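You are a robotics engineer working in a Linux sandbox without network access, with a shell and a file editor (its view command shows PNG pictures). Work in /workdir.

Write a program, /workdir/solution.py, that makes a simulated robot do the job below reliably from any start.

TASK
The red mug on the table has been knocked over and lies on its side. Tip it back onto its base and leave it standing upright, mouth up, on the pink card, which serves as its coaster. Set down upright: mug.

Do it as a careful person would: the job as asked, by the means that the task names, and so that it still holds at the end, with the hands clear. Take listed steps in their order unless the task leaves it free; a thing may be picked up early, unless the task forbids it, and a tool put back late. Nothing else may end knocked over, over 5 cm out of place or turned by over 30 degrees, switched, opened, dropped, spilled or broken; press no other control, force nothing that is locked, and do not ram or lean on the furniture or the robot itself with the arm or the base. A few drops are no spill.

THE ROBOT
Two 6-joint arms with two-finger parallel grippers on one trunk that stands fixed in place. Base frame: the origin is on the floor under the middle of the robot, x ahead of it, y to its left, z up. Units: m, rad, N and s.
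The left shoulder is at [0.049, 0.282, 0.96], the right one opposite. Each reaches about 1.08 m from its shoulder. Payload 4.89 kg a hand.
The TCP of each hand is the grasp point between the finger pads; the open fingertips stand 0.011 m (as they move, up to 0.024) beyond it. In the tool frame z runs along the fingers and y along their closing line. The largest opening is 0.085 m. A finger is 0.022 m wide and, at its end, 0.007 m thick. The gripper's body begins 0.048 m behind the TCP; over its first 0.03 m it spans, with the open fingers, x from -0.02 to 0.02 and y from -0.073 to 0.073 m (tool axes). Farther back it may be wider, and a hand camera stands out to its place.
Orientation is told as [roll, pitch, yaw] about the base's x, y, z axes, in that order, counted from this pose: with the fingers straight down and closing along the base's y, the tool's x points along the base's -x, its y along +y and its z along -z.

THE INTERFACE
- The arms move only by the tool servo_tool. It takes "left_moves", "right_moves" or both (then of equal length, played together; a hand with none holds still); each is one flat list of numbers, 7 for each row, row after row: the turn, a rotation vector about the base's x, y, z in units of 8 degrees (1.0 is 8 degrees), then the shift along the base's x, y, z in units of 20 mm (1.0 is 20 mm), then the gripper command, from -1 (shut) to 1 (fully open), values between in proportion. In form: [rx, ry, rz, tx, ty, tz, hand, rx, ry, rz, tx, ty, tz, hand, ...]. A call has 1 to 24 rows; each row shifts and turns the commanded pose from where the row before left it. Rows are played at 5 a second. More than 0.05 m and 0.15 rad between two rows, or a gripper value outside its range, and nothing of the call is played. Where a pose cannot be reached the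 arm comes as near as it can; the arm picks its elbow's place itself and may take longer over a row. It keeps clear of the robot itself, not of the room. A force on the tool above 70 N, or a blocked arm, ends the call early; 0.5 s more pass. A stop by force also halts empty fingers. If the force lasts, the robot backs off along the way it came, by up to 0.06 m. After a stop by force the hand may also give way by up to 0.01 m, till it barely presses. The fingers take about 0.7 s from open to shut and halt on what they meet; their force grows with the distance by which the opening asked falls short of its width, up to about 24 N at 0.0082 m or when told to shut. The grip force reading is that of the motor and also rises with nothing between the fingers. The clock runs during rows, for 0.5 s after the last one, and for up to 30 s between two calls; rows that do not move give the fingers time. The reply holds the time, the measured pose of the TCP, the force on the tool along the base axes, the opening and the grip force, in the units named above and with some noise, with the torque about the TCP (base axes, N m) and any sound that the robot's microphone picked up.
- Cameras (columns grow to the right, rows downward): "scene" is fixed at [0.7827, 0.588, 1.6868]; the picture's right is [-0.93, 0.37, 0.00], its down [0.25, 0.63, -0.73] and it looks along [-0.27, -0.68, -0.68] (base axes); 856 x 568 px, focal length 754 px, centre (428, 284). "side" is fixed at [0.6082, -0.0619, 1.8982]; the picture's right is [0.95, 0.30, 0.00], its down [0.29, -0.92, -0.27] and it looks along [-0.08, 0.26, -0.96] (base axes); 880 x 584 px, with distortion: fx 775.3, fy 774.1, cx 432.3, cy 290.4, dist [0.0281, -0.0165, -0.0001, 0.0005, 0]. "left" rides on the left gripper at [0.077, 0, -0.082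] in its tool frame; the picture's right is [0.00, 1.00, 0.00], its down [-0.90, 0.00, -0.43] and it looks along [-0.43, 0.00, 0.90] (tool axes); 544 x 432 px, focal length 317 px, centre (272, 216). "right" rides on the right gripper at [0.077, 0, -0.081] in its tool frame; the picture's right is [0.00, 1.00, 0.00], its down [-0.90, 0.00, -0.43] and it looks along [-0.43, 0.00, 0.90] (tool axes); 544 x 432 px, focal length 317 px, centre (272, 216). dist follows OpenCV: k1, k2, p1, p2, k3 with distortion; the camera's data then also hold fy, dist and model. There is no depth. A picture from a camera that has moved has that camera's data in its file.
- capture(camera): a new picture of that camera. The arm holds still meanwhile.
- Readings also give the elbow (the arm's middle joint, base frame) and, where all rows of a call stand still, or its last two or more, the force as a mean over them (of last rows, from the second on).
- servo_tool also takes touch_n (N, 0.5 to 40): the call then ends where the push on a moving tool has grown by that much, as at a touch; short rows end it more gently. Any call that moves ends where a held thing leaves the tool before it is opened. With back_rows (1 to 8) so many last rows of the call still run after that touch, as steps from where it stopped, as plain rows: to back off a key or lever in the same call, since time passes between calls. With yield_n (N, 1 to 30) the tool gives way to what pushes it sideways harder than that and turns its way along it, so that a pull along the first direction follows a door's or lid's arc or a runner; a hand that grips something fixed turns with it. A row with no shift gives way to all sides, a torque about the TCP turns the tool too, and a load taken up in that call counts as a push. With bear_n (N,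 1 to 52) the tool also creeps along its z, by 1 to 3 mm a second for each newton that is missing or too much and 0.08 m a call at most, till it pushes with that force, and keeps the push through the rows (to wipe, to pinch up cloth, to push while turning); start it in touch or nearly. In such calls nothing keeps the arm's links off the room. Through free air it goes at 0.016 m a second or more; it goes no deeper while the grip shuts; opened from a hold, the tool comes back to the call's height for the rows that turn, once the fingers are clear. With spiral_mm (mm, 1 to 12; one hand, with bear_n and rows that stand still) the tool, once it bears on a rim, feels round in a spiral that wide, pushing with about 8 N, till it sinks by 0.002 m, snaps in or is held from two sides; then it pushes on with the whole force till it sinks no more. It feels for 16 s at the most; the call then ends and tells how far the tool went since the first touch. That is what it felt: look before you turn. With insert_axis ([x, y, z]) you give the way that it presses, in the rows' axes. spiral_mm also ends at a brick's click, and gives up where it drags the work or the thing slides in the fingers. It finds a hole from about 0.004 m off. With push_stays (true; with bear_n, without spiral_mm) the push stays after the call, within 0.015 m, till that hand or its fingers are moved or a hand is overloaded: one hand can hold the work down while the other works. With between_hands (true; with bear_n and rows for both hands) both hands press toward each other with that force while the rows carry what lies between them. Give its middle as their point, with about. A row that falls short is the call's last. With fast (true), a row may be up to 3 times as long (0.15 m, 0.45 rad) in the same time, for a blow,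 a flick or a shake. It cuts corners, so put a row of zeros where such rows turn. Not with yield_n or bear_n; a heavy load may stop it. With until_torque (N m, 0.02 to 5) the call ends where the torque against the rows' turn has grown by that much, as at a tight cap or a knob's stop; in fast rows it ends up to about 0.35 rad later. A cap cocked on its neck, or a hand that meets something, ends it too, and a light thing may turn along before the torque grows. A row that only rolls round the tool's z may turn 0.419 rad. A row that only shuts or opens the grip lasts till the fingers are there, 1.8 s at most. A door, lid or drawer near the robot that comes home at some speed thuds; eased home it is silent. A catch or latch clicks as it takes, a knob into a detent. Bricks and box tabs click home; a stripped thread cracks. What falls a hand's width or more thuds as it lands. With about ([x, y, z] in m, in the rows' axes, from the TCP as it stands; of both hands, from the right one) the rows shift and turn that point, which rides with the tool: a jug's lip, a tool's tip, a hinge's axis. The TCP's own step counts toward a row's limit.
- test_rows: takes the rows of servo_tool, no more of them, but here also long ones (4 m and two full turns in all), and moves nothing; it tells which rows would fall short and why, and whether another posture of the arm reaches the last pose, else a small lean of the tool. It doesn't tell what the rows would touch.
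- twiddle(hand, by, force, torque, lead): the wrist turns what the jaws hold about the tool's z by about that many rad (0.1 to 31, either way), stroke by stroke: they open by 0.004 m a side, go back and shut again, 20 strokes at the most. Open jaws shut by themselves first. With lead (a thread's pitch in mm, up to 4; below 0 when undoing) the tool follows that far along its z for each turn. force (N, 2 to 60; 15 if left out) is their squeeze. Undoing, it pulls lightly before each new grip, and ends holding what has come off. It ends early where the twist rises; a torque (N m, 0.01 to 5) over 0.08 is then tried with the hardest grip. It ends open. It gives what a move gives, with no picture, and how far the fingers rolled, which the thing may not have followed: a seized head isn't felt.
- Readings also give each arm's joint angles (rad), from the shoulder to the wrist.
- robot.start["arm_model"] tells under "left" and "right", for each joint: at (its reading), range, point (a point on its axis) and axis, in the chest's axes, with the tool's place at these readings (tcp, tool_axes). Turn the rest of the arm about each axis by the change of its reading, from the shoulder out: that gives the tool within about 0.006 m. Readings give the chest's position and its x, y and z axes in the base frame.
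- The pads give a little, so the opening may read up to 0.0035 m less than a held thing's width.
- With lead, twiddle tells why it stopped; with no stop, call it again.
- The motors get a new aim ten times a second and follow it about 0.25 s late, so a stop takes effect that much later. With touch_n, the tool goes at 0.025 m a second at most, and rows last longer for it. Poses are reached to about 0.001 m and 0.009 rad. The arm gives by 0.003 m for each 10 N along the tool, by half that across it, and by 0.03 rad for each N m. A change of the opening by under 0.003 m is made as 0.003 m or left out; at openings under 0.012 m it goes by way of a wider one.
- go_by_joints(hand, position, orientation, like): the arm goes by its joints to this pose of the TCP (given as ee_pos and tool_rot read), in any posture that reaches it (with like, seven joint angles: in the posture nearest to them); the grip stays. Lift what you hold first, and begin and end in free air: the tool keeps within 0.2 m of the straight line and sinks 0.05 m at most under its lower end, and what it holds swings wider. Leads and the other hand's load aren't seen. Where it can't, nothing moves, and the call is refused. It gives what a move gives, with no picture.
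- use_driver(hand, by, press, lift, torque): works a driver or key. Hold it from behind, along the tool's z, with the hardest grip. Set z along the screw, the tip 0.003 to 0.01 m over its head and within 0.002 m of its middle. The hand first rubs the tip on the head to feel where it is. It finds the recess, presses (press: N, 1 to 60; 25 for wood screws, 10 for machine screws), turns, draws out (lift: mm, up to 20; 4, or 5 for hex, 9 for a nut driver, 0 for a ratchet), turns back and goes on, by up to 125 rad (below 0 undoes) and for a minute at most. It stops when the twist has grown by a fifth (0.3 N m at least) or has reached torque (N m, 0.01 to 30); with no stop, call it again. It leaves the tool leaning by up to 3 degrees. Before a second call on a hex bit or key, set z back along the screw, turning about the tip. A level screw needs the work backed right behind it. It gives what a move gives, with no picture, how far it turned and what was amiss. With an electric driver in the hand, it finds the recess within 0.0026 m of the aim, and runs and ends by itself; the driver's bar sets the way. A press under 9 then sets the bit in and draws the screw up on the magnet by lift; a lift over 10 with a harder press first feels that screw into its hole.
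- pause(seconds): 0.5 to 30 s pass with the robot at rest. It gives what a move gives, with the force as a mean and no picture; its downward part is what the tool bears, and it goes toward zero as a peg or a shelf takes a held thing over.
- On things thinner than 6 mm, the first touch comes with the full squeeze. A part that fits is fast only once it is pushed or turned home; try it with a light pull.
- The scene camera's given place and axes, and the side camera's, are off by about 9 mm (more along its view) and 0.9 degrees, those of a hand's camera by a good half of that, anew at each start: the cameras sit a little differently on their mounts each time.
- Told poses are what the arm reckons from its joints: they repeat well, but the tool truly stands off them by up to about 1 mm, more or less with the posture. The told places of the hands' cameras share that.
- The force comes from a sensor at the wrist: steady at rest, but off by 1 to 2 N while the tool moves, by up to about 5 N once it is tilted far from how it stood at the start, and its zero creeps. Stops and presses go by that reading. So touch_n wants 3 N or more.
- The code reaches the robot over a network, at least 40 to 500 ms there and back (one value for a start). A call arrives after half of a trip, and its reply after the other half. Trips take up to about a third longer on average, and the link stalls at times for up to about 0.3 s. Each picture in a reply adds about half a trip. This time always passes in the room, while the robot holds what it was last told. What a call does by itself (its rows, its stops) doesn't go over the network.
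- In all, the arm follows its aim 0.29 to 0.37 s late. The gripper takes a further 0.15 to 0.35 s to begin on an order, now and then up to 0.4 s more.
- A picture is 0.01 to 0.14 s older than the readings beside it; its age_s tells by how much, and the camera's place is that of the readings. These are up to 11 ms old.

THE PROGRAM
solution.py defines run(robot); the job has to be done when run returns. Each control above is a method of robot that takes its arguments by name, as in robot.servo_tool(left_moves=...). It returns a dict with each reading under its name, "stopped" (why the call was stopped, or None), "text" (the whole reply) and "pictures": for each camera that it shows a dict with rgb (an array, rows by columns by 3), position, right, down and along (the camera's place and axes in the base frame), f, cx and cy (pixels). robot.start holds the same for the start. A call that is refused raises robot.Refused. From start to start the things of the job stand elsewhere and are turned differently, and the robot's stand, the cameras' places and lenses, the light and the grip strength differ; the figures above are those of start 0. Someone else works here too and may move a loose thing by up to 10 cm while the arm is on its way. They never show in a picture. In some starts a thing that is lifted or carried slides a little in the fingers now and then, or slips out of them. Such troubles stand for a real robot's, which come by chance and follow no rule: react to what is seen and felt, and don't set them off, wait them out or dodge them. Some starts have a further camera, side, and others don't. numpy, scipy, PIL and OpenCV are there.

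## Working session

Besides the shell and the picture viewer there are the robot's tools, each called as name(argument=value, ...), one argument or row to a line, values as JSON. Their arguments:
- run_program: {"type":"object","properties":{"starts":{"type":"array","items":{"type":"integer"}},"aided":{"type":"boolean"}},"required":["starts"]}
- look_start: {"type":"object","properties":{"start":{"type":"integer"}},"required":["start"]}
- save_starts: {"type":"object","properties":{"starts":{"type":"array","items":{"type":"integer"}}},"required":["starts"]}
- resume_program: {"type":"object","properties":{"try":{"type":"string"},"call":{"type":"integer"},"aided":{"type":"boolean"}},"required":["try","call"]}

Start 0 reads:
time_s: 0.0
left_ee_pos: [0.397, 0.2593, 1.2815]
left_tool_rot: [0.0, 0.0, 0.0]
left_contact_force: [0.0, 0.0, 0.0]
left_torque: [0.0, 0.0, 0.0]
left_gripper_width: 0.0853
left_grasp_force: 0.1
left_joint angles: [0.077, -0.267, 0.0, 1.435, 1.168, 1.571, 0.079]
left_elbow: [-0.0522, 0.4217, 1.3699]
right_ee_pos: [0.3758, -0.0991, 1.3015]
right_tool_rot: [-0.001, 0.002, 0.002]
right_contact_force: [0.0, 0.0, 0.0]
right_torque: [0.0, 0.0, 0.0]
right_gripper_width: 0.0853
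right_grasp_force: 0.0
right_joint angles: [0.492, -0.065, 0.0, 1.215, 1.148, 1.573, 0.49]
right_elbow: [0.032, -0.427, 1.384]
chest position: [-0.0001, -0.0001, 0.9602]
chest axes: [[1.0, 0.0, 0.0], [0.0, 1.0, 0.0], [0.0, 0.0, 1.0]]
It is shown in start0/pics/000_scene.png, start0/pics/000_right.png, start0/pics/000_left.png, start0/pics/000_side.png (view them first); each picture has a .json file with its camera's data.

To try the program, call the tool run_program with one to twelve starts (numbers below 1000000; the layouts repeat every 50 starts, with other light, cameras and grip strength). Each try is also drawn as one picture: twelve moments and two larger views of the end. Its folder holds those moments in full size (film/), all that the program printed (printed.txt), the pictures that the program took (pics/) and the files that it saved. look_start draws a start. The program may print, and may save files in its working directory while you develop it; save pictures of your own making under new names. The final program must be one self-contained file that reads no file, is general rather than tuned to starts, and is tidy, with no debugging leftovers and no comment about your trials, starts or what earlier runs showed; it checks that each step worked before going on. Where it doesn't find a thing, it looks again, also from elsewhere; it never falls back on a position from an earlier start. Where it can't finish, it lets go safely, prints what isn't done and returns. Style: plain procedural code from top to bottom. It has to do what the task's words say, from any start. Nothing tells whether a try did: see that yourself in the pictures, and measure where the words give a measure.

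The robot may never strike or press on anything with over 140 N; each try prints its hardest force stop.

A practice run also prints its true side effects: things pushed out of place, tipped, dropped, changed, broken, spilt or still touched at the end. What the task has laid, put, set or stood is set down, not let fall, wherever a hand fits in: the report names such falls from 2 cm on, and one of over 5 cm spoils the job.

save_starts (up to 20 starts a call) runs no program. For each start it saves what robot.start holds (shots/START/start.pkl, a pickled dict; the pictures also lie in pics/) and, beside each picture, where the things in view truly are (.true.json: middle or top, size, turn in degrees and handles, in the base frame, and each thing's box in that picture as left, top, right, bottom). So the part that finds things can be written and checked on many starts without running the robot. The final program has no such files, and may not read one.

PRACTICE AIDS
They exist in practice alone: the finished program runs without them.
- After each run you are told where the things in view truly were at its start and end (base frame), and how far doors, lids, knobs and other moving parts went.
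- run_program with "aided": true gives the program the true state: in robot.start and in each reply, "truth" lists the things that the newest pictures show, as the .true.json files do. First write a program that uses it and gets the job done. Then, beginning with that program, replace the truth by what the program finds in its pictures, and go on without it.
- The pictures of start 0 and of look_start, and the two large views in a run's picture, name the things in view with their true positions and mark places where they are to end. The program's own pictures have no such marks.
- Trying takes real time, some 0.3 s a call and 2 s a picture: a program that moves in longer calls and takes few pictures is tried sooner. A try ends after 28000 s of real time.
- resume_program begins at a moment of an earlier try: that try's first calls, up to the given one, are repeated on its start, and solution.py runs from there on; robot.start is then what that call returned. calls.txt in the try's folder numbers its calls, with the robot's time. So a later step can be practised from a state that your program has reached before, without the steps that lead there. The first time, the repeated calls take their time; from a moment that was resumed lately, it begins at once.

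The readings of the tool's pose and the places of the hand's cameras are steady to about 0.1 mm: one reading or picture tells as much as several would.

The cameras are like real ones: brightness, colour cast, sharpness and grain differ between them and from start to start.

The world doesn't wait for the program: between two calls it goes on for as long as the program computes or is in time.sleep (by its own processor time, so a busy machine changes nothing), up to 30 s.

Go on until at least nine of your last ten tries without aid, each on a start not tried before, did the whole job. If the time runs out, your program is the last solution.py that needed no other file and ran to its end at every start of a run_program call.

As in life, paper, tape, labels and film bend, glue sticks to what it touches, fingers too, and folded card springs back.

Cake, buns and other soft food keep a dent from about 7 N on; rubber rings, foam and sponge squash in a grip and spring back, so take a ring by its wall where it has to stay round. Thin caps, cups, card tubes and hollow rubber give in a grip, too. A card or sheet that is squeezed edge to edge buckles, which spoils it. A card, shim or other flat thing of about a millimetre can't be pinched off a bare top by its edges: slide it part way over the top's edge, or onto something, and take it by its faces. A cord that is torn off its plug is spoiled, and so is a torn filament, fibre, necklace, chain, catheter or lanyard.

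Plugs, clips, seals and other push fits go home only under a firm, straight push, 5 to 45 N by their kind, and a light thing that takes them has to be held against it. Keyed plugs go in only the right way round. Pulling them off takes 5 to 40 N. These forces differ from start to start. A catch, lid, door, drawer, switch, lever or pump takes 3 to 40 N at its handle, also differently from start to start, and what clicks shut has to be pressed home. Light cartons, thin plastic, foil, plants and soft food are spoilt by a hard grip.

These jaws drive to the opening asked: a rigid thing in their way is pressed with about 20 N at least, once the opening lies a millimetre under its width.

```bash
cd /workdir; ls -laR . | head -50; cat start0/pics/*.json
```

```text
.:
total 16
drwxr-xr-x  4 agent agent 4096 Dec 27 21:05 .
drwxr-xr-x 22 root  root  4096 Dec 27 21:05 ..
drwxr-xr-x  2 agent agent 4096 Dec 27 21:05 pics
drwxr-xr-x  3 agent agent 4096 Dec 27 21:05 start0

./pics:
total 8
drwxr-xr-x 2 agent agent 4096 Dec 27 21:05 .
drwxr-xr-x 4 agent agent 4096 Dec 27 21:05 ..

./start0:
total 12
drwxr-xr-x 3 agent agent 4096 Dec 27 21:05 .
drwxr-xr-x 4 agent agent 4096 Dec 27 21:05 ..
drwxr-xr-x 2 agent agent 4096 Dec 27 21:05 pics

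./start0/pics:
total 1824
drwxr-xr-x 2 agent agent   4096 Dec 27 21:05 .
drwxr-xr-x 3 agent agent   4096 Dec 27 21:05 ..
-rw-r--r-- 1 agent agent    197 Jan  1  1970 000_left.json
-rw-r--r-- 1 agent agent 299737 Jan  1  1970 000_left.png
-rw-r--r-- 1 agent agent    196 Jan  1  1970 000_right.json
-rw-r--r-- 1 agent agent 279609 Jan  1  1970 000_right.png
-rw-r--r-- 1 agent agent    197 Jan  1  1970 000_scene.json
-rw-r--r-- 1 agent agent 573283 Jan  1  1970 000_scene.png
-rw-r--r-- 1 agent agent    276 Jan  1  1970 000_side.json
-rw-r--r-- 1 agent agent 681047 Jan  1  1970 000_side.png
{"position": [0.3203, 0.2592, 1.3635], "right": [-0.0013, 1.0, -0.0007], "down": [0.9024, 0.0014, 0.4308], "along": [0.4308, -0.0001, -0.9024], "f": 316.9, "cx": 272.0, "cy": 216.0, "age_s": 0.023}{"position": [0.2983, -0.1002, 1.3835], "right": [-0.0021, 1.0, -0.0026], "down": [0.903, 0.0031, 0.4296], "along": [0.4296, -0.0015, -0.903], "f": 316.9, "cx": 272.0, "cy": 216.0, "age_s": 0.033}{"position": [0.7827, 0.588, 1.6868], "right": [-0.9302, 0.3671, 0.0], "down": [0.2503, 0.6342, -0.7315], "along": [-0.2686, -0.6805, -0.6818], "f": 753.8, "cx": 428.0, "cy": 284.0, "age_s": 0.087}{"position": [0.6082, -0.0619, 1.8982], "right": [0.9525, 0.3047, 0.0], "down": [0.2934, -0.9172, -0.2697], "along": [-0.0822, 0.2569, -0.9629], "f": 775.3, "cx": 432.3, "cy": 290.4, "fy": 774.1, "dist": [0.0281, -0.0165, -0.0001, 0.0005, 0], "model": "radial", "age_s": 0.11}
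```

View /workdir/start0/pics/000_scene.png

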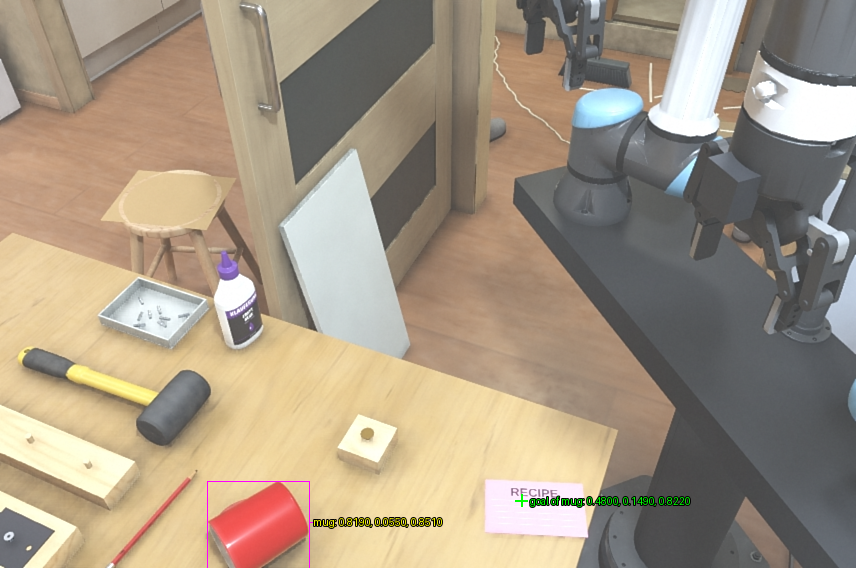

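View /workdir/start0/pics/000_right.png

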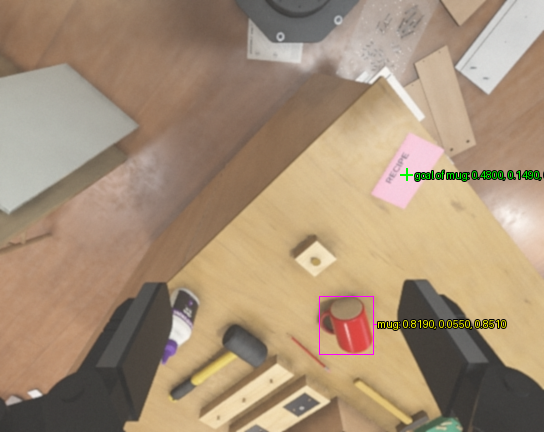

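View /workdir/start0/pics/000_left.png

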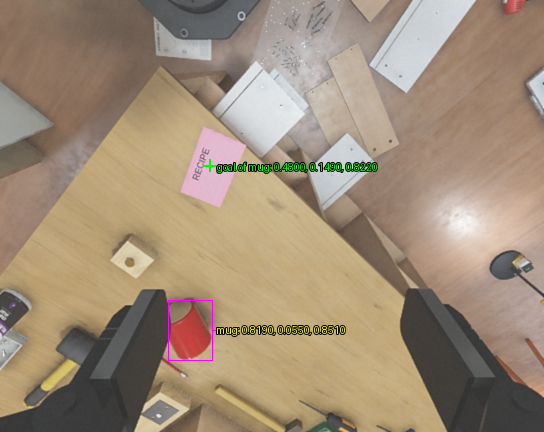

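View /workdir/start0/pics/000_side.png

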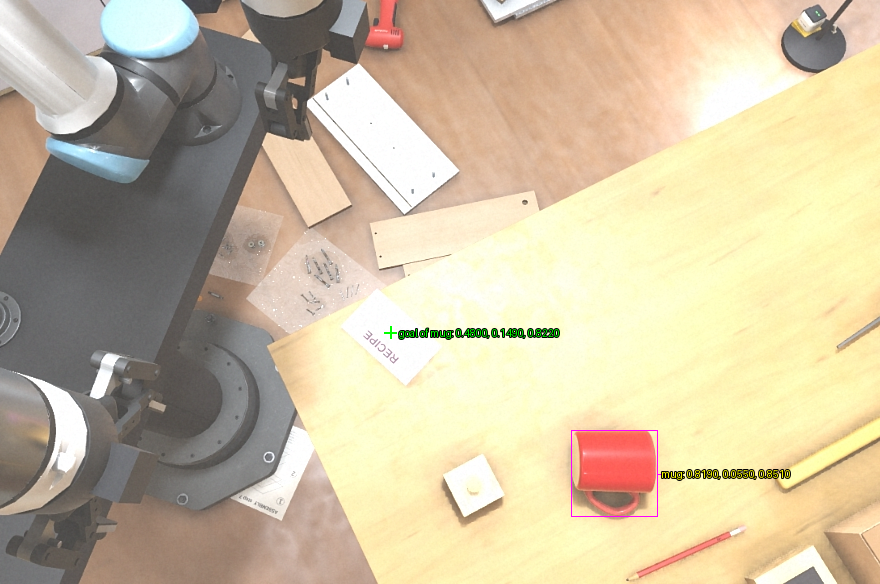

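save_starts(
  starts=[0,1,2,3,4,5,6,7,8,9,10,11,12,13,14,15,16,17,18,19],
)

```text
shots/0: start.pkl, pics/000_scene.true.json, pics/000_right.true.json, pics/000_left.true.json, pics/000_side.true.json
shots/1: start.pkl, pics/000_scene.true.json, pics/000_right.true.json, pics/000_left.true.json, pics/000_side.true.json
shots/2: start.pkl, pics/000_scene.true.json, pics/000_right.true.json, pics/000_left.true.json, pics/000_side.true.json
shots/3: start.pkl, pics/000_scene.true.json, pics/000_right.true.json, pics/000_left.true.json, pics/000_side.true.json
shots/4: start.pkl, pics/000_scene.true.json, pics/000_right.true.json, pics/000_left.true.json, pics/000_side.true.json
shots/5: start.pkl, pics/000_scene.true.json, pics/000_right.true.json, pics/000_left.true.json, pics/000_side.true.json
shots/6: start.pkl, pics/000_scene.true.json, pics/000_right.true.json, pics/000_left.true.json, pics/000_side.true.json
shots/7: start.pkl, pics/000_scene.true.json, pics/000_right.true.json, pics/000_left.true.json, pics/000_side.true.json
shots/8: start.pkl, pics/000_scene.true.json, pics/000_right.true.json, pics/000_left.true.json, pics/000_side.true.json
shots/9: start.pkl, pics/000_scene.true.json, pics/000_right.true.json, pics/000_left.true.json, pics/000_side.true.json
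shots/10: start.pkl, pics/000_scene.true.json, pics/000_right.true.json, pics/000_left.true.json, pics/000_side.true.json
shots/11: start.pkl, pics/000_scene.true.json, pics/000_right.true.json, pics/000_left.true.json, pics/000_side.true.json
shots/12: start.pkl, pics/000_scene.true.json, pics/000_right.true.json, pics/000_left.true.json, pics/000_side.true.json
shots/13: start.pkl, pics/000_scene.true.json, pics/000_right.true.json, pics/000_left.true.json, pics/000_side.true.json
shots/14: start.pkl, pics/000_scene.true.json, pics/000_right.true.json, pics/000_left.true.json, pics/000_side.true.json
shots/15: start.pkl, pics/000_scene.true.json, pics/000_right.true.json, pics/000_left.true.json, pics/000_side.true.json
shots/16: start.pkl, pics/000_scene.true.json, pics/000_right.true.json, pics/000_left.true.json, pics/000_side.true.json
shots/17: start.pkl, pics/000_scene.true.json, pics/000_right.true.json, pics/000_left.true.json, pics/000_side.true.json
shots/18: start.pkl, pics/000_scene.true.json, pics/000_right.true.json, pics/000_left.true.json, pics/000_side.true.json
shots/19: start.pkl, pics/000_scene.true.json, pics/000_right.true.json, pics/000_left.true.json, pics/000_side.true.json
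```

```bash
cd /workdir; ls shots/0 shots/0/pics; cat shots/0/pics/*.true.json; python3 -c "
import pickle
d=pickle.load(open('shots/0/start.pkl','rb'))
for k,v in d.items():
    if k=='pictures':
        for c,p in v.items(): print(c,{a:(b if a!='rgb' else b.shape) for a,b in p.items()})
    else: print(k,repr(v))
"; nproc; free -g; python3 -V; pip list 2>/dev/null
```

```text
shots/0:
pics
start.pkl

shots/0/pics:
000_left.json
000_left.png
000_left.true.json
000_right.json
000_right.png
000_right.true.json
000_scene.json
000_scene.png
000_scene.true.json
000_side.json
000_side.png
000_side.true.json
{"time_s": 0.0, "things": [{"name": "mug", "centre": [0.819, 0.055, 0.851], "size": [0.116, 0.078, 0.095], "yaw": -73.0, "tilt": 89, "foot_top_z": [0.789, 0.912], "handles": [[0.841, 0.011, 0.827]], "box": [168, 300, 212, 360]}, {"name": "job card", "top": [0.48, 0.149, 0.822], "size": [0.12, 0.07], "yaw": -30.0}]}{"time_s": 0.0, "things": [{"name": "mug", "centre": [0.819, 0.055, 0.851], "size": [0.116, 0.078, 0.095], "yaw": -73.0, "tilt": 89, "foot_top_z": [0.789, 0.912], "handles": [[0.841, 0.011, 0.827]], "box": [319, 296, 373, 354]}, {"name": "job card", "top": [0.48, 0.149, 0.822], "size": [0.12, 0.07], "yaw": -30.0}]}{"time_s": 0.0, "things": [{"name": "mug", "centre": [0.819, 0.055, 0.851], "size": [0.116, 0.078, 0.095], "yaw": -73.0, "tilt": 89, "foot_top_z": [0.789, 0.912], "handles": [[0.841, 0.011, 0.827]], "box": [207, 481, 309, 568]}, {"name": "job card", "top": [0.48, 0.149, 0.822], "size": [0.12, 0.07], "yaw": -30.0}]}{"time_s": 0.0, "things": [{"name": "mug", "centre": [0.819, 0.055, 0.851], "size": [0.116, 0.078, 0.095], "yaw": -73.0, "tilt": 89, "foot_top_z": [0.789, 0.912], "handles": [[0.841, 0.011, 0.827]], "box": [571, 430, 657, 516]}, {"name": "job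 card", "top": [0.48, 0.149, 0.822], "size": [0.12, 0.07], "yaw": -30.0}]}stopped None
text 'time_s: 0.0\nleft_ee_pos: [0.397, 0.2593, 1.2815]\nleft_tool_rot: [0.0, 0.0, 0.0]\nleft_contact_force: [0.0, 0.0, 0.0]\nleft_torque: [0.0, 0.0, 0.0]\nleft_gripper_width: 0.0853\nleft_grasp_force: 0.1\nleft_joint angles: [0.077, -0.267, 0.0, 1.435, 1.168, 1.571, 0.079]\nleft_elbow: [-0.0522, 0.4217, 1.3699]\nright_ee_pos: [0.3758, -0.0991, 1.3015]\nright_tool_rot: [-0.001, 0.002, 0.002]\nright_contact_force: [0.0, 0.0, 0.0]\nright_torque: [0.0, 0.0, 0.0]\nright_gripper_width: 0.0853\nright_grasp_force: 0.0\nright_joint angles: [0.492, -0.065, 0.0, 1.215, 1.148, 1.573, 0.49]\nright_elbow: [0.032, -0.427, 1.384]\nchest position: [-0.0001, -0.0001, 0.9602]\nchest axes: [[1.0, 0.0, 0.0], [0.0, 1.0, 0.0], [0.0, 0.0, 1.0]]'
time_s 0.0
left_ee_pos [0.397, 0.2593, 1.2815]
left_tool_rot [0.0, 0.0, 0.0]
left_contact_force [0.0, 0.0, 0.0]
left_torque [0.0, 0.0, 0.0]
left_gripper_width 0.0853
left_grasp_force 0.1
left_joint angles [0.077, -0.267, 0.0, 1.435, 1.168, 1.571, 0.079]
left_elbow [-0.0522, 0.4217, 1.3699]
right_ee_pos [0.3758, -0.0991, 1.3015]
right_tool_rot [-0.001, 0.002, 0.002]
right_contact_force [0.0, 0.0, 0.0]
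right_torque [0.0, 0.0, 0.0]
right_gripper_width 0.0853
right_grasp_force 0.0
right_joint angles [0.492, -0.065, 0.0, 1.215, 1.148, 1.573, 0.49]
right_elbow [0.032, -0.427, 1.384]
chest position [-0.0001, -0.0001, 0.9602]
chest axes [[1.0, 0.0, 0.0], [0.0, 1.0, 0.0], [0.0, 0.0, 1.0]]
scene {'position': array([0.7827, 0.588 , 1.6868]), 'right': array([-0.9302,  0.3671,  0.    ]), 'down': array([ 0.2503,  0.6342, -0.7315]), 'along': array([-0.2686, -0.6805, -0.6818]), 'f': 753.8, 'cx': 428.0, 'cy': 284.0, 'age_s': 0.087, 'rgb': (568, 856, 3)}
right {'position': array([ 0.2983, -0.1002,  1.3835]), 'right': array([-0.0021,  1.    , -0.0026]), 'down': array([0.903 , 0.0031, 0.4296]), 'along': array([ 0.4296, -0.0015, -0.903 ]), 'f': 316.9, 'cx': 272.0, 'cy': 216.0, 'age_s': 0.033, 'rgb': (432, 544, 3)}
left {'position': array([0.3203, 0.2592, 1.3635]), 'right': array([-1.3e-03,  1.0e+00, -7.0e-04]), 'down': array([0.9024, 0.0014, 0.4308]), 'along': array([ 4.308e-01, -1.000e-04, -9.024e-01]), 'f': 316.9, 'cx': 272.0, 'cy': 216.0, 'age_s': 0.023, 'rgb': (432, 544, 3)}
side {'position': array([ 0.6082, -0.0619,  1.8982]), 'right': array([0.9525, 0.3047, 0.    ]), 'down': array([ 0.2934, -0.9172, -0.2697]), 'along': array([-0.0822,  0.2569, -0.9629]), 'f': 775.3, 'cx': 432.3, 'cy': 290.4, 'fy': 774.1, 'dist': array([ 0.0281, -0.0165, -0.0001,  0.0005,  0.    ]), 'model': 'radial', 'age_s': 0.11, 'rgb': (584, 880, 3)}
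arm_model {'left': {'at': [0.07732, -0.26738, 0.0, 1.43518, 1.1678, 1.57062, 0.07784], 'range': [[-2.96706, 2.96706], [-1.65806, 1.95477], [0.0, 0.0], [0.03491, 2.86234], [-1.15192, 4.76475], [-2.96706, 2.96706], [-3.05433, 3.05433]], 'point': [[0.06, 0.42, 0.0], [0.0493, 0.2824, 0.0], [0.0493, 0.2824, 0.0], [-0.0525, 0.4217, 0.4099], [0.307, 0.3938, 0.5636], [0.2972, 0.2672, 0.5636], [0.3969, 0.2595, 0.4636]], 'axis': [[0.0, 0.0, -1.0], [0.0772, 0.997, 0.0], [0.0, 0.0, 0.0], [0.0772, 0.997, 0.0], [-0.0772, -0.997, 0.0], [0.997, -0.0772, 0.0001], [-0.0001, 0.0002, 1.0]], 'slides': [False, False, False, False, False, False, False], 'tcp': [0.3969, 0.2594, 0.3216], 'tool_axes': [[-1.0, -0.0006, -0.0001], [-0.0006, 1.0, -0.0002], [0.0001, -0.0002, -1.0]]}, 'right': {'at': [0.49183, -0.06493, 0.0, 1.21562, 1.14878, 1.57184, 0.49009], 'range': [[-2.96706, 2.96706], [-1.65806, 1.95477], [0.0, 0.0], [0.03491, 2.86234], [-1.15192, 4.76475], [-2.96706, 2.96706], [-3.05433, 3.05433]], 'point': [[0.06, -0.42, 0.0], [-0.0052, -0.2984, 0.0], [-0.0052, -0.2984, 0.0], [0.0324, -0.4269, 0.4241], [0.3479, -0.2578, 0.584], [0.2879, -0.1459, 0.584], [0.3759, -0.0989, 0.4838]], 'axis': [[0.0, 0.0, 1.0], [-0.4722, 0.8815, 0.0], [0.0, 0.0, 0.0], [-0.4722, 0.8815, 0.0], [0.4722, -0.8815, 0.0], [-0.8815, -0.4722, 0.002], [-0.0012, -0.0019, -1.0]], 'slides': [False, False, False, False, False, False, False], 'tcp': [0.3758, -0.0991, 0.3418], 'tool_axes': [[-1.0, -0.0017, 0.0012], [-0.0017, 1.0, -0.0019], [-0.0012, -0.0019, -1.0]]}}
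2
               total        used        free      shared  buff/cache   available
Mem:               3           0           3           0           0           3
Swap:              0           0           0
Python 3.13.15
```

```bash
cd /workdir; cat > summ.py <<'E'
import pickle,json,glob,sys,os
import numpy as np
from PIL import Image, ImageDraw
ss=[int(a) for a in sys.argv[2:]]
ims=[]
for s in ss:
    d=pickle.load(open(f'shots/{s}/start.pkl','rb'))
    th={}
    for f in glob.glob(f'shots/{s}/pics/*.true.json'):
        for t in json.load(open(f))['things']:
            t=dict(t); b=t.pop('box',None); th.setdefault(t['name'],t); th[t['name']].setdefault('in',[]).append(f.split('_')[-1][:2])
    print(s,list(d['pictures']),d['left_ee_pos'],d['right_ee_pos'],d['chest position'])
    for t in th.values(): print('    ',t)
    row=Image.new('RGB',(1600,300))
    x=0
    for c in ['scene','left','right','side']:
        if c in d['pictures']:
            im=Image.fromarray(d['pictures'][c]['rgb']); w=int(im.width*290/im.height); row.paste(im.resize((w,290)),(x,0)); x+=w+2
    ImageDraw.Draw(row).text((3,3),str(s),fill=(255,255,0))
    ims.append(row)
for k in range(0,len(ims),5):
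    o=Image.new('RGB',(1600,300*5))
    for i,r in enumerate(ims[k:k+5]): o.paste(r,(0,300*i))
    o.save(f'{sys.argv[1]}_{k//5}.png')
E
mkdir -p view; python3 summ.py view/a $(seq 0 19)
```

```text
0 ['scene', 'right', 'left', 'side'] [0.397, 0.2593, 1.2815] [0.3758, -0.0991, 1.3015] [-0.0001, -0.0001, 0.9602]
     {'name': 'mug', 'centre': [0.819, 0.055, 0.851], 'size': [0.116, 0.078, 0.095], 'yaw': -73.0, 'tilt': 89, 'foot_top_z': [0.789, 0.912], 'handles': [[0.841, 0.011, 0.827]], 'in': ['si', 'sc', 'ri', 'le']}
     {'name': 'job card', 'top': [0.48, 0.149, 0.822], 'size': [0.12, 0.07], 'yaw': -30.0, 'in': ['si', 'sc', 'ri', 'le']}
1 ['scene', 'right', 'left', 'side'] [0.3557, 0.1551, 1.2747] [0.4822, -0.2868, 1.2073] [-0.0001, 0.0001, 0.9599]
     {'name': 'mug', 'centre': [0.748, -0.016, 0.851], 'size': [0.116, 0.078, 0.095], 'yaw': -73.0, 'tilt': 89, 'foot_top_z': [0.789, 0.912], 'handles': [[0.77, -0.059, 0.827]], 'in': ['si', 'sc', 'ri', 'le']}
     {'name': 'job card', 'top': [0.479, 0.005, 0.822], 'size': [0.12, 0.07], 'yaw': 36.0, 'in': ['si', 'sc', 'ri', 'le']}
     {'name': 'glue bottle', 'centre': [0.696, -0.364, 0.907], 'size': [0.066, 0.042, 0.175], 'yaw': -145.0, 'tilt': 0, 'foot_top_z': [0.82, 0.995], 'in': ['si', 'sc', 'ri', 'le']}
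     {'name': 'pronged insert', 'centre': [0.58, -0.085, 0.856], 'moves': 'slides', 'axis': [0.0, 0.0, -1.0], 'now': 0.0, 'shut_open': [0.0, 0.009], 'in': ['si', 'sc', 'ri', 'le']}
     {'name': 'leg block', 'centre': [0.58, -0.085, 0.835], 'size': [0.06, 0.06, 0.03], 'yaw': 135.0, 'tilt': 0, 'foot_top_z': [0.82, 0.85], 'in': ['si', 'sc', 'ri', 'le']}
2 ['scene', 'right', 'left', 'side'] [0.3489, 0.1699, 1.296] [0.3748, -0.1023, 1.2334] [0.0001, 0.0003, 0.9601]
     {'name': 'mug', 'centre': [0.748, 0.055, 0.851], 'size': [0.116, 0.078, 0.095], 'yaw': -73.0, 'tilt': 89, 'foot_top_z': [0.789, 0.912], 'handles': [[0.77, 0.011, 0.827]], 'in': ['si', 'sc', 'ri', 'le']}
     {'name': 'job card', 'top': [0.331, 0.064, 0.822], 'size': [0.12, 0.07], 'yaw': -15.0, 'in': ['si', 'si', 'sc', 'sc', 'ri', 'ri', 'le', 'le']}
     {'name': 'pronged insert', 'centre': [0.58, -0.014, 0.856], 'moves': 'slides', 'axis': [0.0, 0.0, -1.0], 'now': 0.0, 'shut_open': [0.0, 0.009], 'in': ['si', 'sc', 'ri', 'le']}
3 ['scene', 'right', 'left', 'side'] [0.396, 0.2601, 1.2881] [0.3669, -0.1256, 1.2523] [-0.0, 0.0, 0.9601]
     {'name': 'mug', 'centre': [0.783, 0.019, 0.851], 'size': [0.116, 0.078, 0.095], 'yaw': -73.0, 'tilt': 89, 'foot_top_z': [0.789, 0.912], 'handles': [[0.805, -0.024, 0.827]], 'in': ['si', 'sc', 'ri', 'le']}
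     {'name': 'job card', 'top': [0.448, 0.143, 0.822], 'size': [0.12, 0.07], 'yaw': -88.0, 'in': ['si', 'sc', 'ri', 'le']}
4 ['scene', 'right', 'left', 'side'] [0.3589, 0.1461, 1.2803] [0.3511, -0.1637, 1.282] [-0.0001, -0.0, 0.9601]
     {'name': 'mug', 'centre': [0.748, 0.055, 0.851], 'size': [0.116, 0.078, 0.095], 'yaw': -73.0, 'tilt': 89, 'foot_top_z': [0.789, 0.912], 'handles': [[0.77, 0.011, 0.827]], 'in': ['si', 'sc', 'ri', 'le']}
     {'name': 'job card', 'top': [0.39, 0.018, 0.822], 'size': [0.12, 0.07], 'yaw': 76.0, 'in': ['si', 'sc', 'ri', 'le']}
5 ['scene', 'right', 'left', 'side'] [0.3709, 0.1142, 1.3067] [0.5002, -0.2515, 1.2187] [-0.0, 0.0, 0.9598]
     {'name': 'mug', 'centre': [0.748, -0.016, 0.851], 'size': [0.116, 0.078, 0.095], 'yaw': -73.0, 'tilt': 89, 'foot_top_z': [0.789, 0.912], 'handles': [[0.77, -0.059, 0.827]], 'in': ['si', 'sc', 'ri', 'le']}
     {'name': 'job card', 'top': [0.448, -0.007, 0.822], 'size': [0.12, 0.07], 'yaw': -114.0, 'in': ['si', 'sc', 'ri', 'le']}
     {'name': 'glue bottle', 'centre': [0.696, -0.364, 0.907], 'size': [0.066, 0.042, 0.175], 'yaw': -145.0, 'tilt': 0, 'foot_top_z': [0.82, 0.995], 'in': ['si', 'sc', 'ri', 'le']}
     {'name': 'pronged insert', 'centre': [0.58, -0.085, 0.856], 'moves': 'slides', 'axis': [0.0, 0.0, -1.0], 'now': 0.0, 'shut_open': [0.0, 0.009], 'in': ['si', 'sc', 'ri', 'le']}
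     {'name': 'leg block', 'centre': [0.58, -0.085, 0.835], 'size': [0.06, 0.06, 0.03], 'yaw': 135.0, 'tilt': 0, 'foot_top_z': [0.82, 0.85], 'in': ['si', 'sc', 'ri', 'le']}
6 ['scene', 'right', 'left', 'side'] [0.4427, 0.1704, 1.2198] [0.4172, -0.2258, 1.2728] [0.0001, -0.0002, 0.9601]
     {'name': 'mug', 'centre': [0.783, 0.019, 0.851], 'size': [0.116, 0.078, 0.095], 'yaw': -73.0, 'tilt': 89, 'foot_top_z': [0.789, 0.912], 'handles': [[0.805, -0.024, 0.827]], 'in': ['si', 'sc', 'ri', 'le']}
     {'name': 'job card', 'top': [0.406, 0.024, 0.822], 'size': [0.12, 0.07], 'yaw': 155.0, 'in': ['si', 'si', 'sc', 'sc', 'ri', 'ri', 'le', 'le']}
7 ['scene', 'right', 'left', 'side'] [0.3349, 0.1957, 1.302] [0.4642, -0.0994, 1.2097] [0.0001, -0.0001, 0.9599]
     {'name': 'mug', 'centre': [0.783, 0.019, 0.851], 'size': [0.116, 0.078, 0.095], 'yaw': -73.0, 'tilt': 89, 'foot_top_z': [0.789, 0.912], 'handles': [[0.805, -0.024, 0.827]], 'in': ['si', 'sc', 'ri', 'le']}
     {'name': 'job card', 'top': [0.571, 0.204, 0.822], 'size': [0.12, 0.07], 'yaw': 17.0, 'in': ['si', 'sc', 'ri', 'le']}
     {'name': 'pronged insert', 'centre': [0.615, -0.05, 0.856], 'moves': 'slides', 'axis': [0.0, 0.0, -1.0], 'now': 0.0, 'shut_open': [0.0, 0.009], 'in': ['si', 'sc', 'ri', 'le']}
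     {'name': 'leg block', 'centre': [0.615, -0.05, 0.835], 'size': [0.06, 0.06, 0.03], 'yaw': 135.0, 'tilt': 0, 'foot_top_z': [0.82, 0.85], 'in': ['si', 'sc', 'ri', 'le']}
8 ['scene', 'right', 'left', 'side'] [0.4964, 0.26, 1.2439] [0.3767, -0.0919, 1.3032] [0.0001, -0.0001, 0.9601]
     {'name': 'mug', 'centre': [0.748, 0.055, 0.851], 'size': [0.116, 0.078, 0.095], 'yaw': -73.0, 'tilt': 89, 'foot_top_z': [0.789, 0.912], 'handles': [[0.77, 0.011, 0.827]], 'in': ['si', 'sc', 'ri', 'le']}
     {'name': 'job card', 'top': [0.596, 0.18, 0.822], 'size': [0.12, 0.07], 'yaw': -18.0, 'in': ['si', 'si', 'sc', 'sc', 'ri', 'ri', 'le', 'le']}
9 ['scene', 'right', 'left', 'side'] [0.4433, 0.1691, 1.2513] [0.3576, -0.1502, 1.2881] [-0.0, 0.0, 0.9599]
     {'name': 'mug', 'centre': [0.819, -0.016, 0.851], 'size': [0.116, 0.078, 0.095], 'yaw': -73.0, 'tilt': 89, 'foot_top_z': [0.789, 0.912], 'handles': [[0.841, -0.059, 0.827]], 'in': ['si', 'sc', 'ri', 'le']}
     {'name': 'job card', 'top': [0.564, 0.005, 0.822], 'size': [0.12, 0.07], 'yaw': 108.0, 'in': ['si', 'sc', 'ri', 'le']}
10 ['scene', 'right', 'left', 'side'] [0.4307, 0.2005, 1.2397] [0.4505, -0.1473, 1.2279] [0.0002, -0.0001, 0.96]
     {'name': 'mug', 'centre': [0.783, 0.019, 0.851], 'size': [0.116, 0.078, 0.095], 'yaw': -73.0, 'tilt': 89, 'foot_top_z': [0.789, 0.912], 'handles': [[0.805, -0.024, 0.827]], 'in': ['si', 'sc', 'ri', 'le']}
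     {'name': 'job card', 'top': [0.416, 0.109, 0.822], 'size': [0.12, 0.07], 'yaw': 101.0, 'in': ['si', 'si', 'sc', 'sc', 'ri', 'ri', 'le', 'le']}
     {'name': 'pronged insert', 'centre': [0.615, -0.05, 0.856], 'moves': 'slides', 'axis': [0.0, 0.0, -1.0], 'now': 0.0, 'shut_open': [0.0, 0.009], 'in': ['si', 'sc', 'ri', 'le']}
     {'name': 'leg block', 'centre': [0.615, -0.05, 0.835], 'size': [0.06, 0.06, 0.03], 'yaw': 135.0, 'tilt': 0, 'foot_top_z': [0.82, 0.85], 'in': ['si', 'sc', 'ri', 'le']}
11 ['scene', 'right', 'left', 'side'] [0.4303, 0.199, 1.247] [0.3747, -0.0977, 1.3061] [0.0, 0.0001, 0.96]
     {'name': 'mug', 'centre': [0.783, 0.019, 0.851], 'size': [0.116, 0.078, 0.095], 'yaw': -73.0, 'tilt': 89, 'foot_top_z': [0.789, 0.912], 'handles': [[0.805, -0.024, 0.827]], 'in': ['si', 'sc', 'ri', 'le']}
     {'name': 'job card', 'top': [0.535, 0.173, 0.822], 'size': [0.12, 0.07], 'yaw': 72.0, 'in': ['si', 'si', 'sc', 'sc', 'ri', 'ri', 'le', 'le']}
12 ['scene', 'right', 'left', 'side'] [0.3583, 0.1478, 1.279] [0.45, -0.1491, 1.2252] [0.0001, 0.0001, 0.96]
     {'name': 'mug', 'centre': [0.819, -0.016, 0.851], 'size': [0.116, 0.078, 0.095], 'yaw': -73.0, 'tilt': 89, 'foot_top_z': [0.789, 0.912], 'handles': [[0.841, -0.059, 0.827]], 'in': ['si', 'sc', 'ri', 'le']}
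     {'name': 'job card', 'top': [0.664, 0.09, 0.822], 'size': [0.12, 0.07], 'yaw': -18.0, 'in': ['si', 'sc', 'ri', 'le']}
     {'name': 'pronged insert', 'centre': [0.651, -0.085, 0.856], 'moves': 'slides', 'axis': [0.0, 0.0, -1.0], 'now': 0.0, 'shut_open': [0.0, 0.009], 'in': ['si', 'sc', 'ri', 'le']}
     {'name': 'leg block', 'centre': [0.651, -0.085, 0.835], 'size': [0.06, 0.06, 0.03], 'yaw': 135.0, 'tilt': 0, 'foot_top_z': [0.82, 0.85], 'in': ['si', 'sc', 'ri', 'le']}
13 ['scene', 'right', 'left', 'side'] [0.3581, 0.1494, 1.285] [0.3617, -0.1395, 1.3009] [0.0002, 0.0001, 0.96]
     {'name': 'mug', 'centre': [0.783, 0.019, 0.851], 'size': [0.116, 0.078, 0.095], 'yaw': -73.0, 'tilt': 89, 'foot_top_z': [0.789, 0.912], 'handles': [[0.805, -0.024, 0.827]], 'in': ['si', 'sc', 'ri', 'le']}
     {'name': 'job card', 'top': [0.424, 0.069, 0.822], 'size': [0.12, 0.07], 'yaw': 117.0, 'in': ['si', 'sc', 'ri', 'le']}
14 ['scene', 'right', 'left', 'side'] [0.3598, 0.1451, 1.2808] [0.4482, -0.1542, 1.2463] [-0.0001, -0.0002, 0.96]
     {'name': 'mug', 'centre': [0.783, 0.019, 0.851], 'size': [0.116, 0.078, 0.095], 'yaw': -73.0, 'tilt': 89, 'foot_top_z': [0.789, 0.912], 'handles': [[0.805, -0.024, 0.827]], 'in': ['si', 'sc', 'ri', 'le']}
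     {'name': 'job card', 'top': [0.508, 0.016, 0.822], 'size': [0.12, 0.07], 'yaw': -6.0, 'in': ['si', 'sc', 'ri', 'le']}
     {'name': 'pronged insert', 'centre': [0.615, -0.05, 0.856], 'moves': 'slides', 'axis': [0.0, 0.0, -1.0], 'now': 0.0, 'shut_open': [0.0, 0.009], 'in': ['si', 'sc', 'ri', 'le']}
15 ['scene', 'right', 'left', 'side'] [0.4565, 0.1257, 1.2171] [0.3563, -0.1541, 1.2829] [0.0001, -0.0001, 0.9599]
     {'name': 'mug', 'centre': [0.783, -0.051, 0.851], 'size': [0.116, 0.078, 0.095], 'yaw': -73.0, 'tilt': 89, 'foot_top_z': [0.789, 0.912], 'handles': [[0.805, -0.095, 0.827]], 'in': ['si', 'sc', 'ri', 'le']}
     {'name': 'job card', 'top': [0.465, 0.028, 0.822], 'size': [0.12, 0.07], 'yaw': 162.0, 'in': ['si', 'si', 'sc', 'sc', 'ri', 'ri', 'le', 'le']}
16 ['scene', 'right', 'left', 'side'] [0.433, 0.1939, 1.2288] [0.3773, -0.0907, 1.2921] [0.0001, -0.0, 0.9599]
     {'name': 'mug', 'centre': [0.748, 0.055, 0.851], 'size': [0.116, 0.078, 0.095], 'yaw': -73.0, 'tilt': 89, 'foot_top_z': [0.789, 0.912], 'handles': [[0.77, 0.011, 0.827]], 'in': ['si', 'sc', 'ri', 'le']}
     {'name': 'job card', 'top': [0.481, 0.089, 0.822], 'size': [0.12, 0.07], 'yaw': 102.0, 'in': ['si', 'si', 'sc', 'sc', 'ri', 'ri', 'le', 'le']}
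17 ['scene', 'right', 'left', 'side'] [0.4121, 0.2349, 1.2938] [0.4636, -0.0997, 1.2053] [-0.0001, -0.0001, 0.9599]
     {'name': 'mug', 'centre': [0.819, -0.016, 0.851], 'size': [0.116, 0.078, 0.095], 'yaw': -73.0, 'tilt': 89, 'foot_top_z': [0.789, 0.912], 'handles': [[0.841, -0.059, 0.827]], 'in': ['si', 'sc', 'ri', 'le']}
     {'name': 'job card', 'top': [0.588, 0.195, 0.822], 'size': [0.12, 0.07], 'yaw': 13.0, 'in': ['si', 'sc', 'ri', 'le']}
     {'name': 'pronged insert', 'centre': [0.651, -0.085, 0.856], 'moves': 'slides', 'axis': [0.0, 0.0, -1.0], 'now': 0.0, 'shut_open': [0.0, 0.009], 'in': ['si', 'sc', 'ri', 'le']}
     {'name': 'leg block', 'centre': [0.651, -0.085, 0.835], 'size': [0.06, 0.06, 0.03], 'yaw': 135.0, 'tilt': 0, 'foot_top_z': [0.82, 0.85], 'in': ['si', 'sc', 'ri', 'le']}
18 ['scene', 'right', 'left', 'side'] [0.474, 0.2988, 1.2564] [0.3727, -0.1076, 1.3006] [0.0002, -0.0002, 0.9602]
     {'name': 'mug', 'centre': [0.783, 0.019, 0.851], 'size': [0.116, 0.078, 0.095], 'yaw': -73.0, 'tilt': 89, 'foot_top_z': [0.789, 0.912], 'handles': [[0.805, -0.024, 0.827]], 'in': ['si', 'sc', 'ri', 'le']}
     {'name': 'job card', 'top': [0.532, 0.125, 0.822], 'size': [0.12, 0.07], 'yaw': -65.0, 'in': ['si', 'sc', 'ri', 'le']}
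19 ['scene', 'right', 'left', 'side'] [0.4477, 0.1571, 1.2272] [0.5233, -0.3219, 1.2072] [-0.0, 0.0, 0.96]
     {'name': 'mug', 'centre': [0.819, 0.055, 0.851], 'size': [0.116, 0.078, 0.095], 'yaw': -73.0, 'tilt': 89, 'foot_top_z': [0.789, 0.912], 'handles': [[0.841, 0.011, 0.827]], 'in': ['si', 'sc', 'ri', 'le']}
     {'name': 'job card', 'top': [0.525, -0.078, 0.822], 'size': [0.12, 0.07], 'yaw': 141.0, 'in': ['si', 'sc', 'ri', 'le']}
     {'name': 'glue bottle', 'centre': [0.767, -0.293, 0.907], 'size': [0.066, 0.042, 0.175], 'yaw': -145.0, 'tilt': 0, 'foot_top_z': [0.82, 0.995], 'in': ['si', 'sc', 'ri', 'le']}
```

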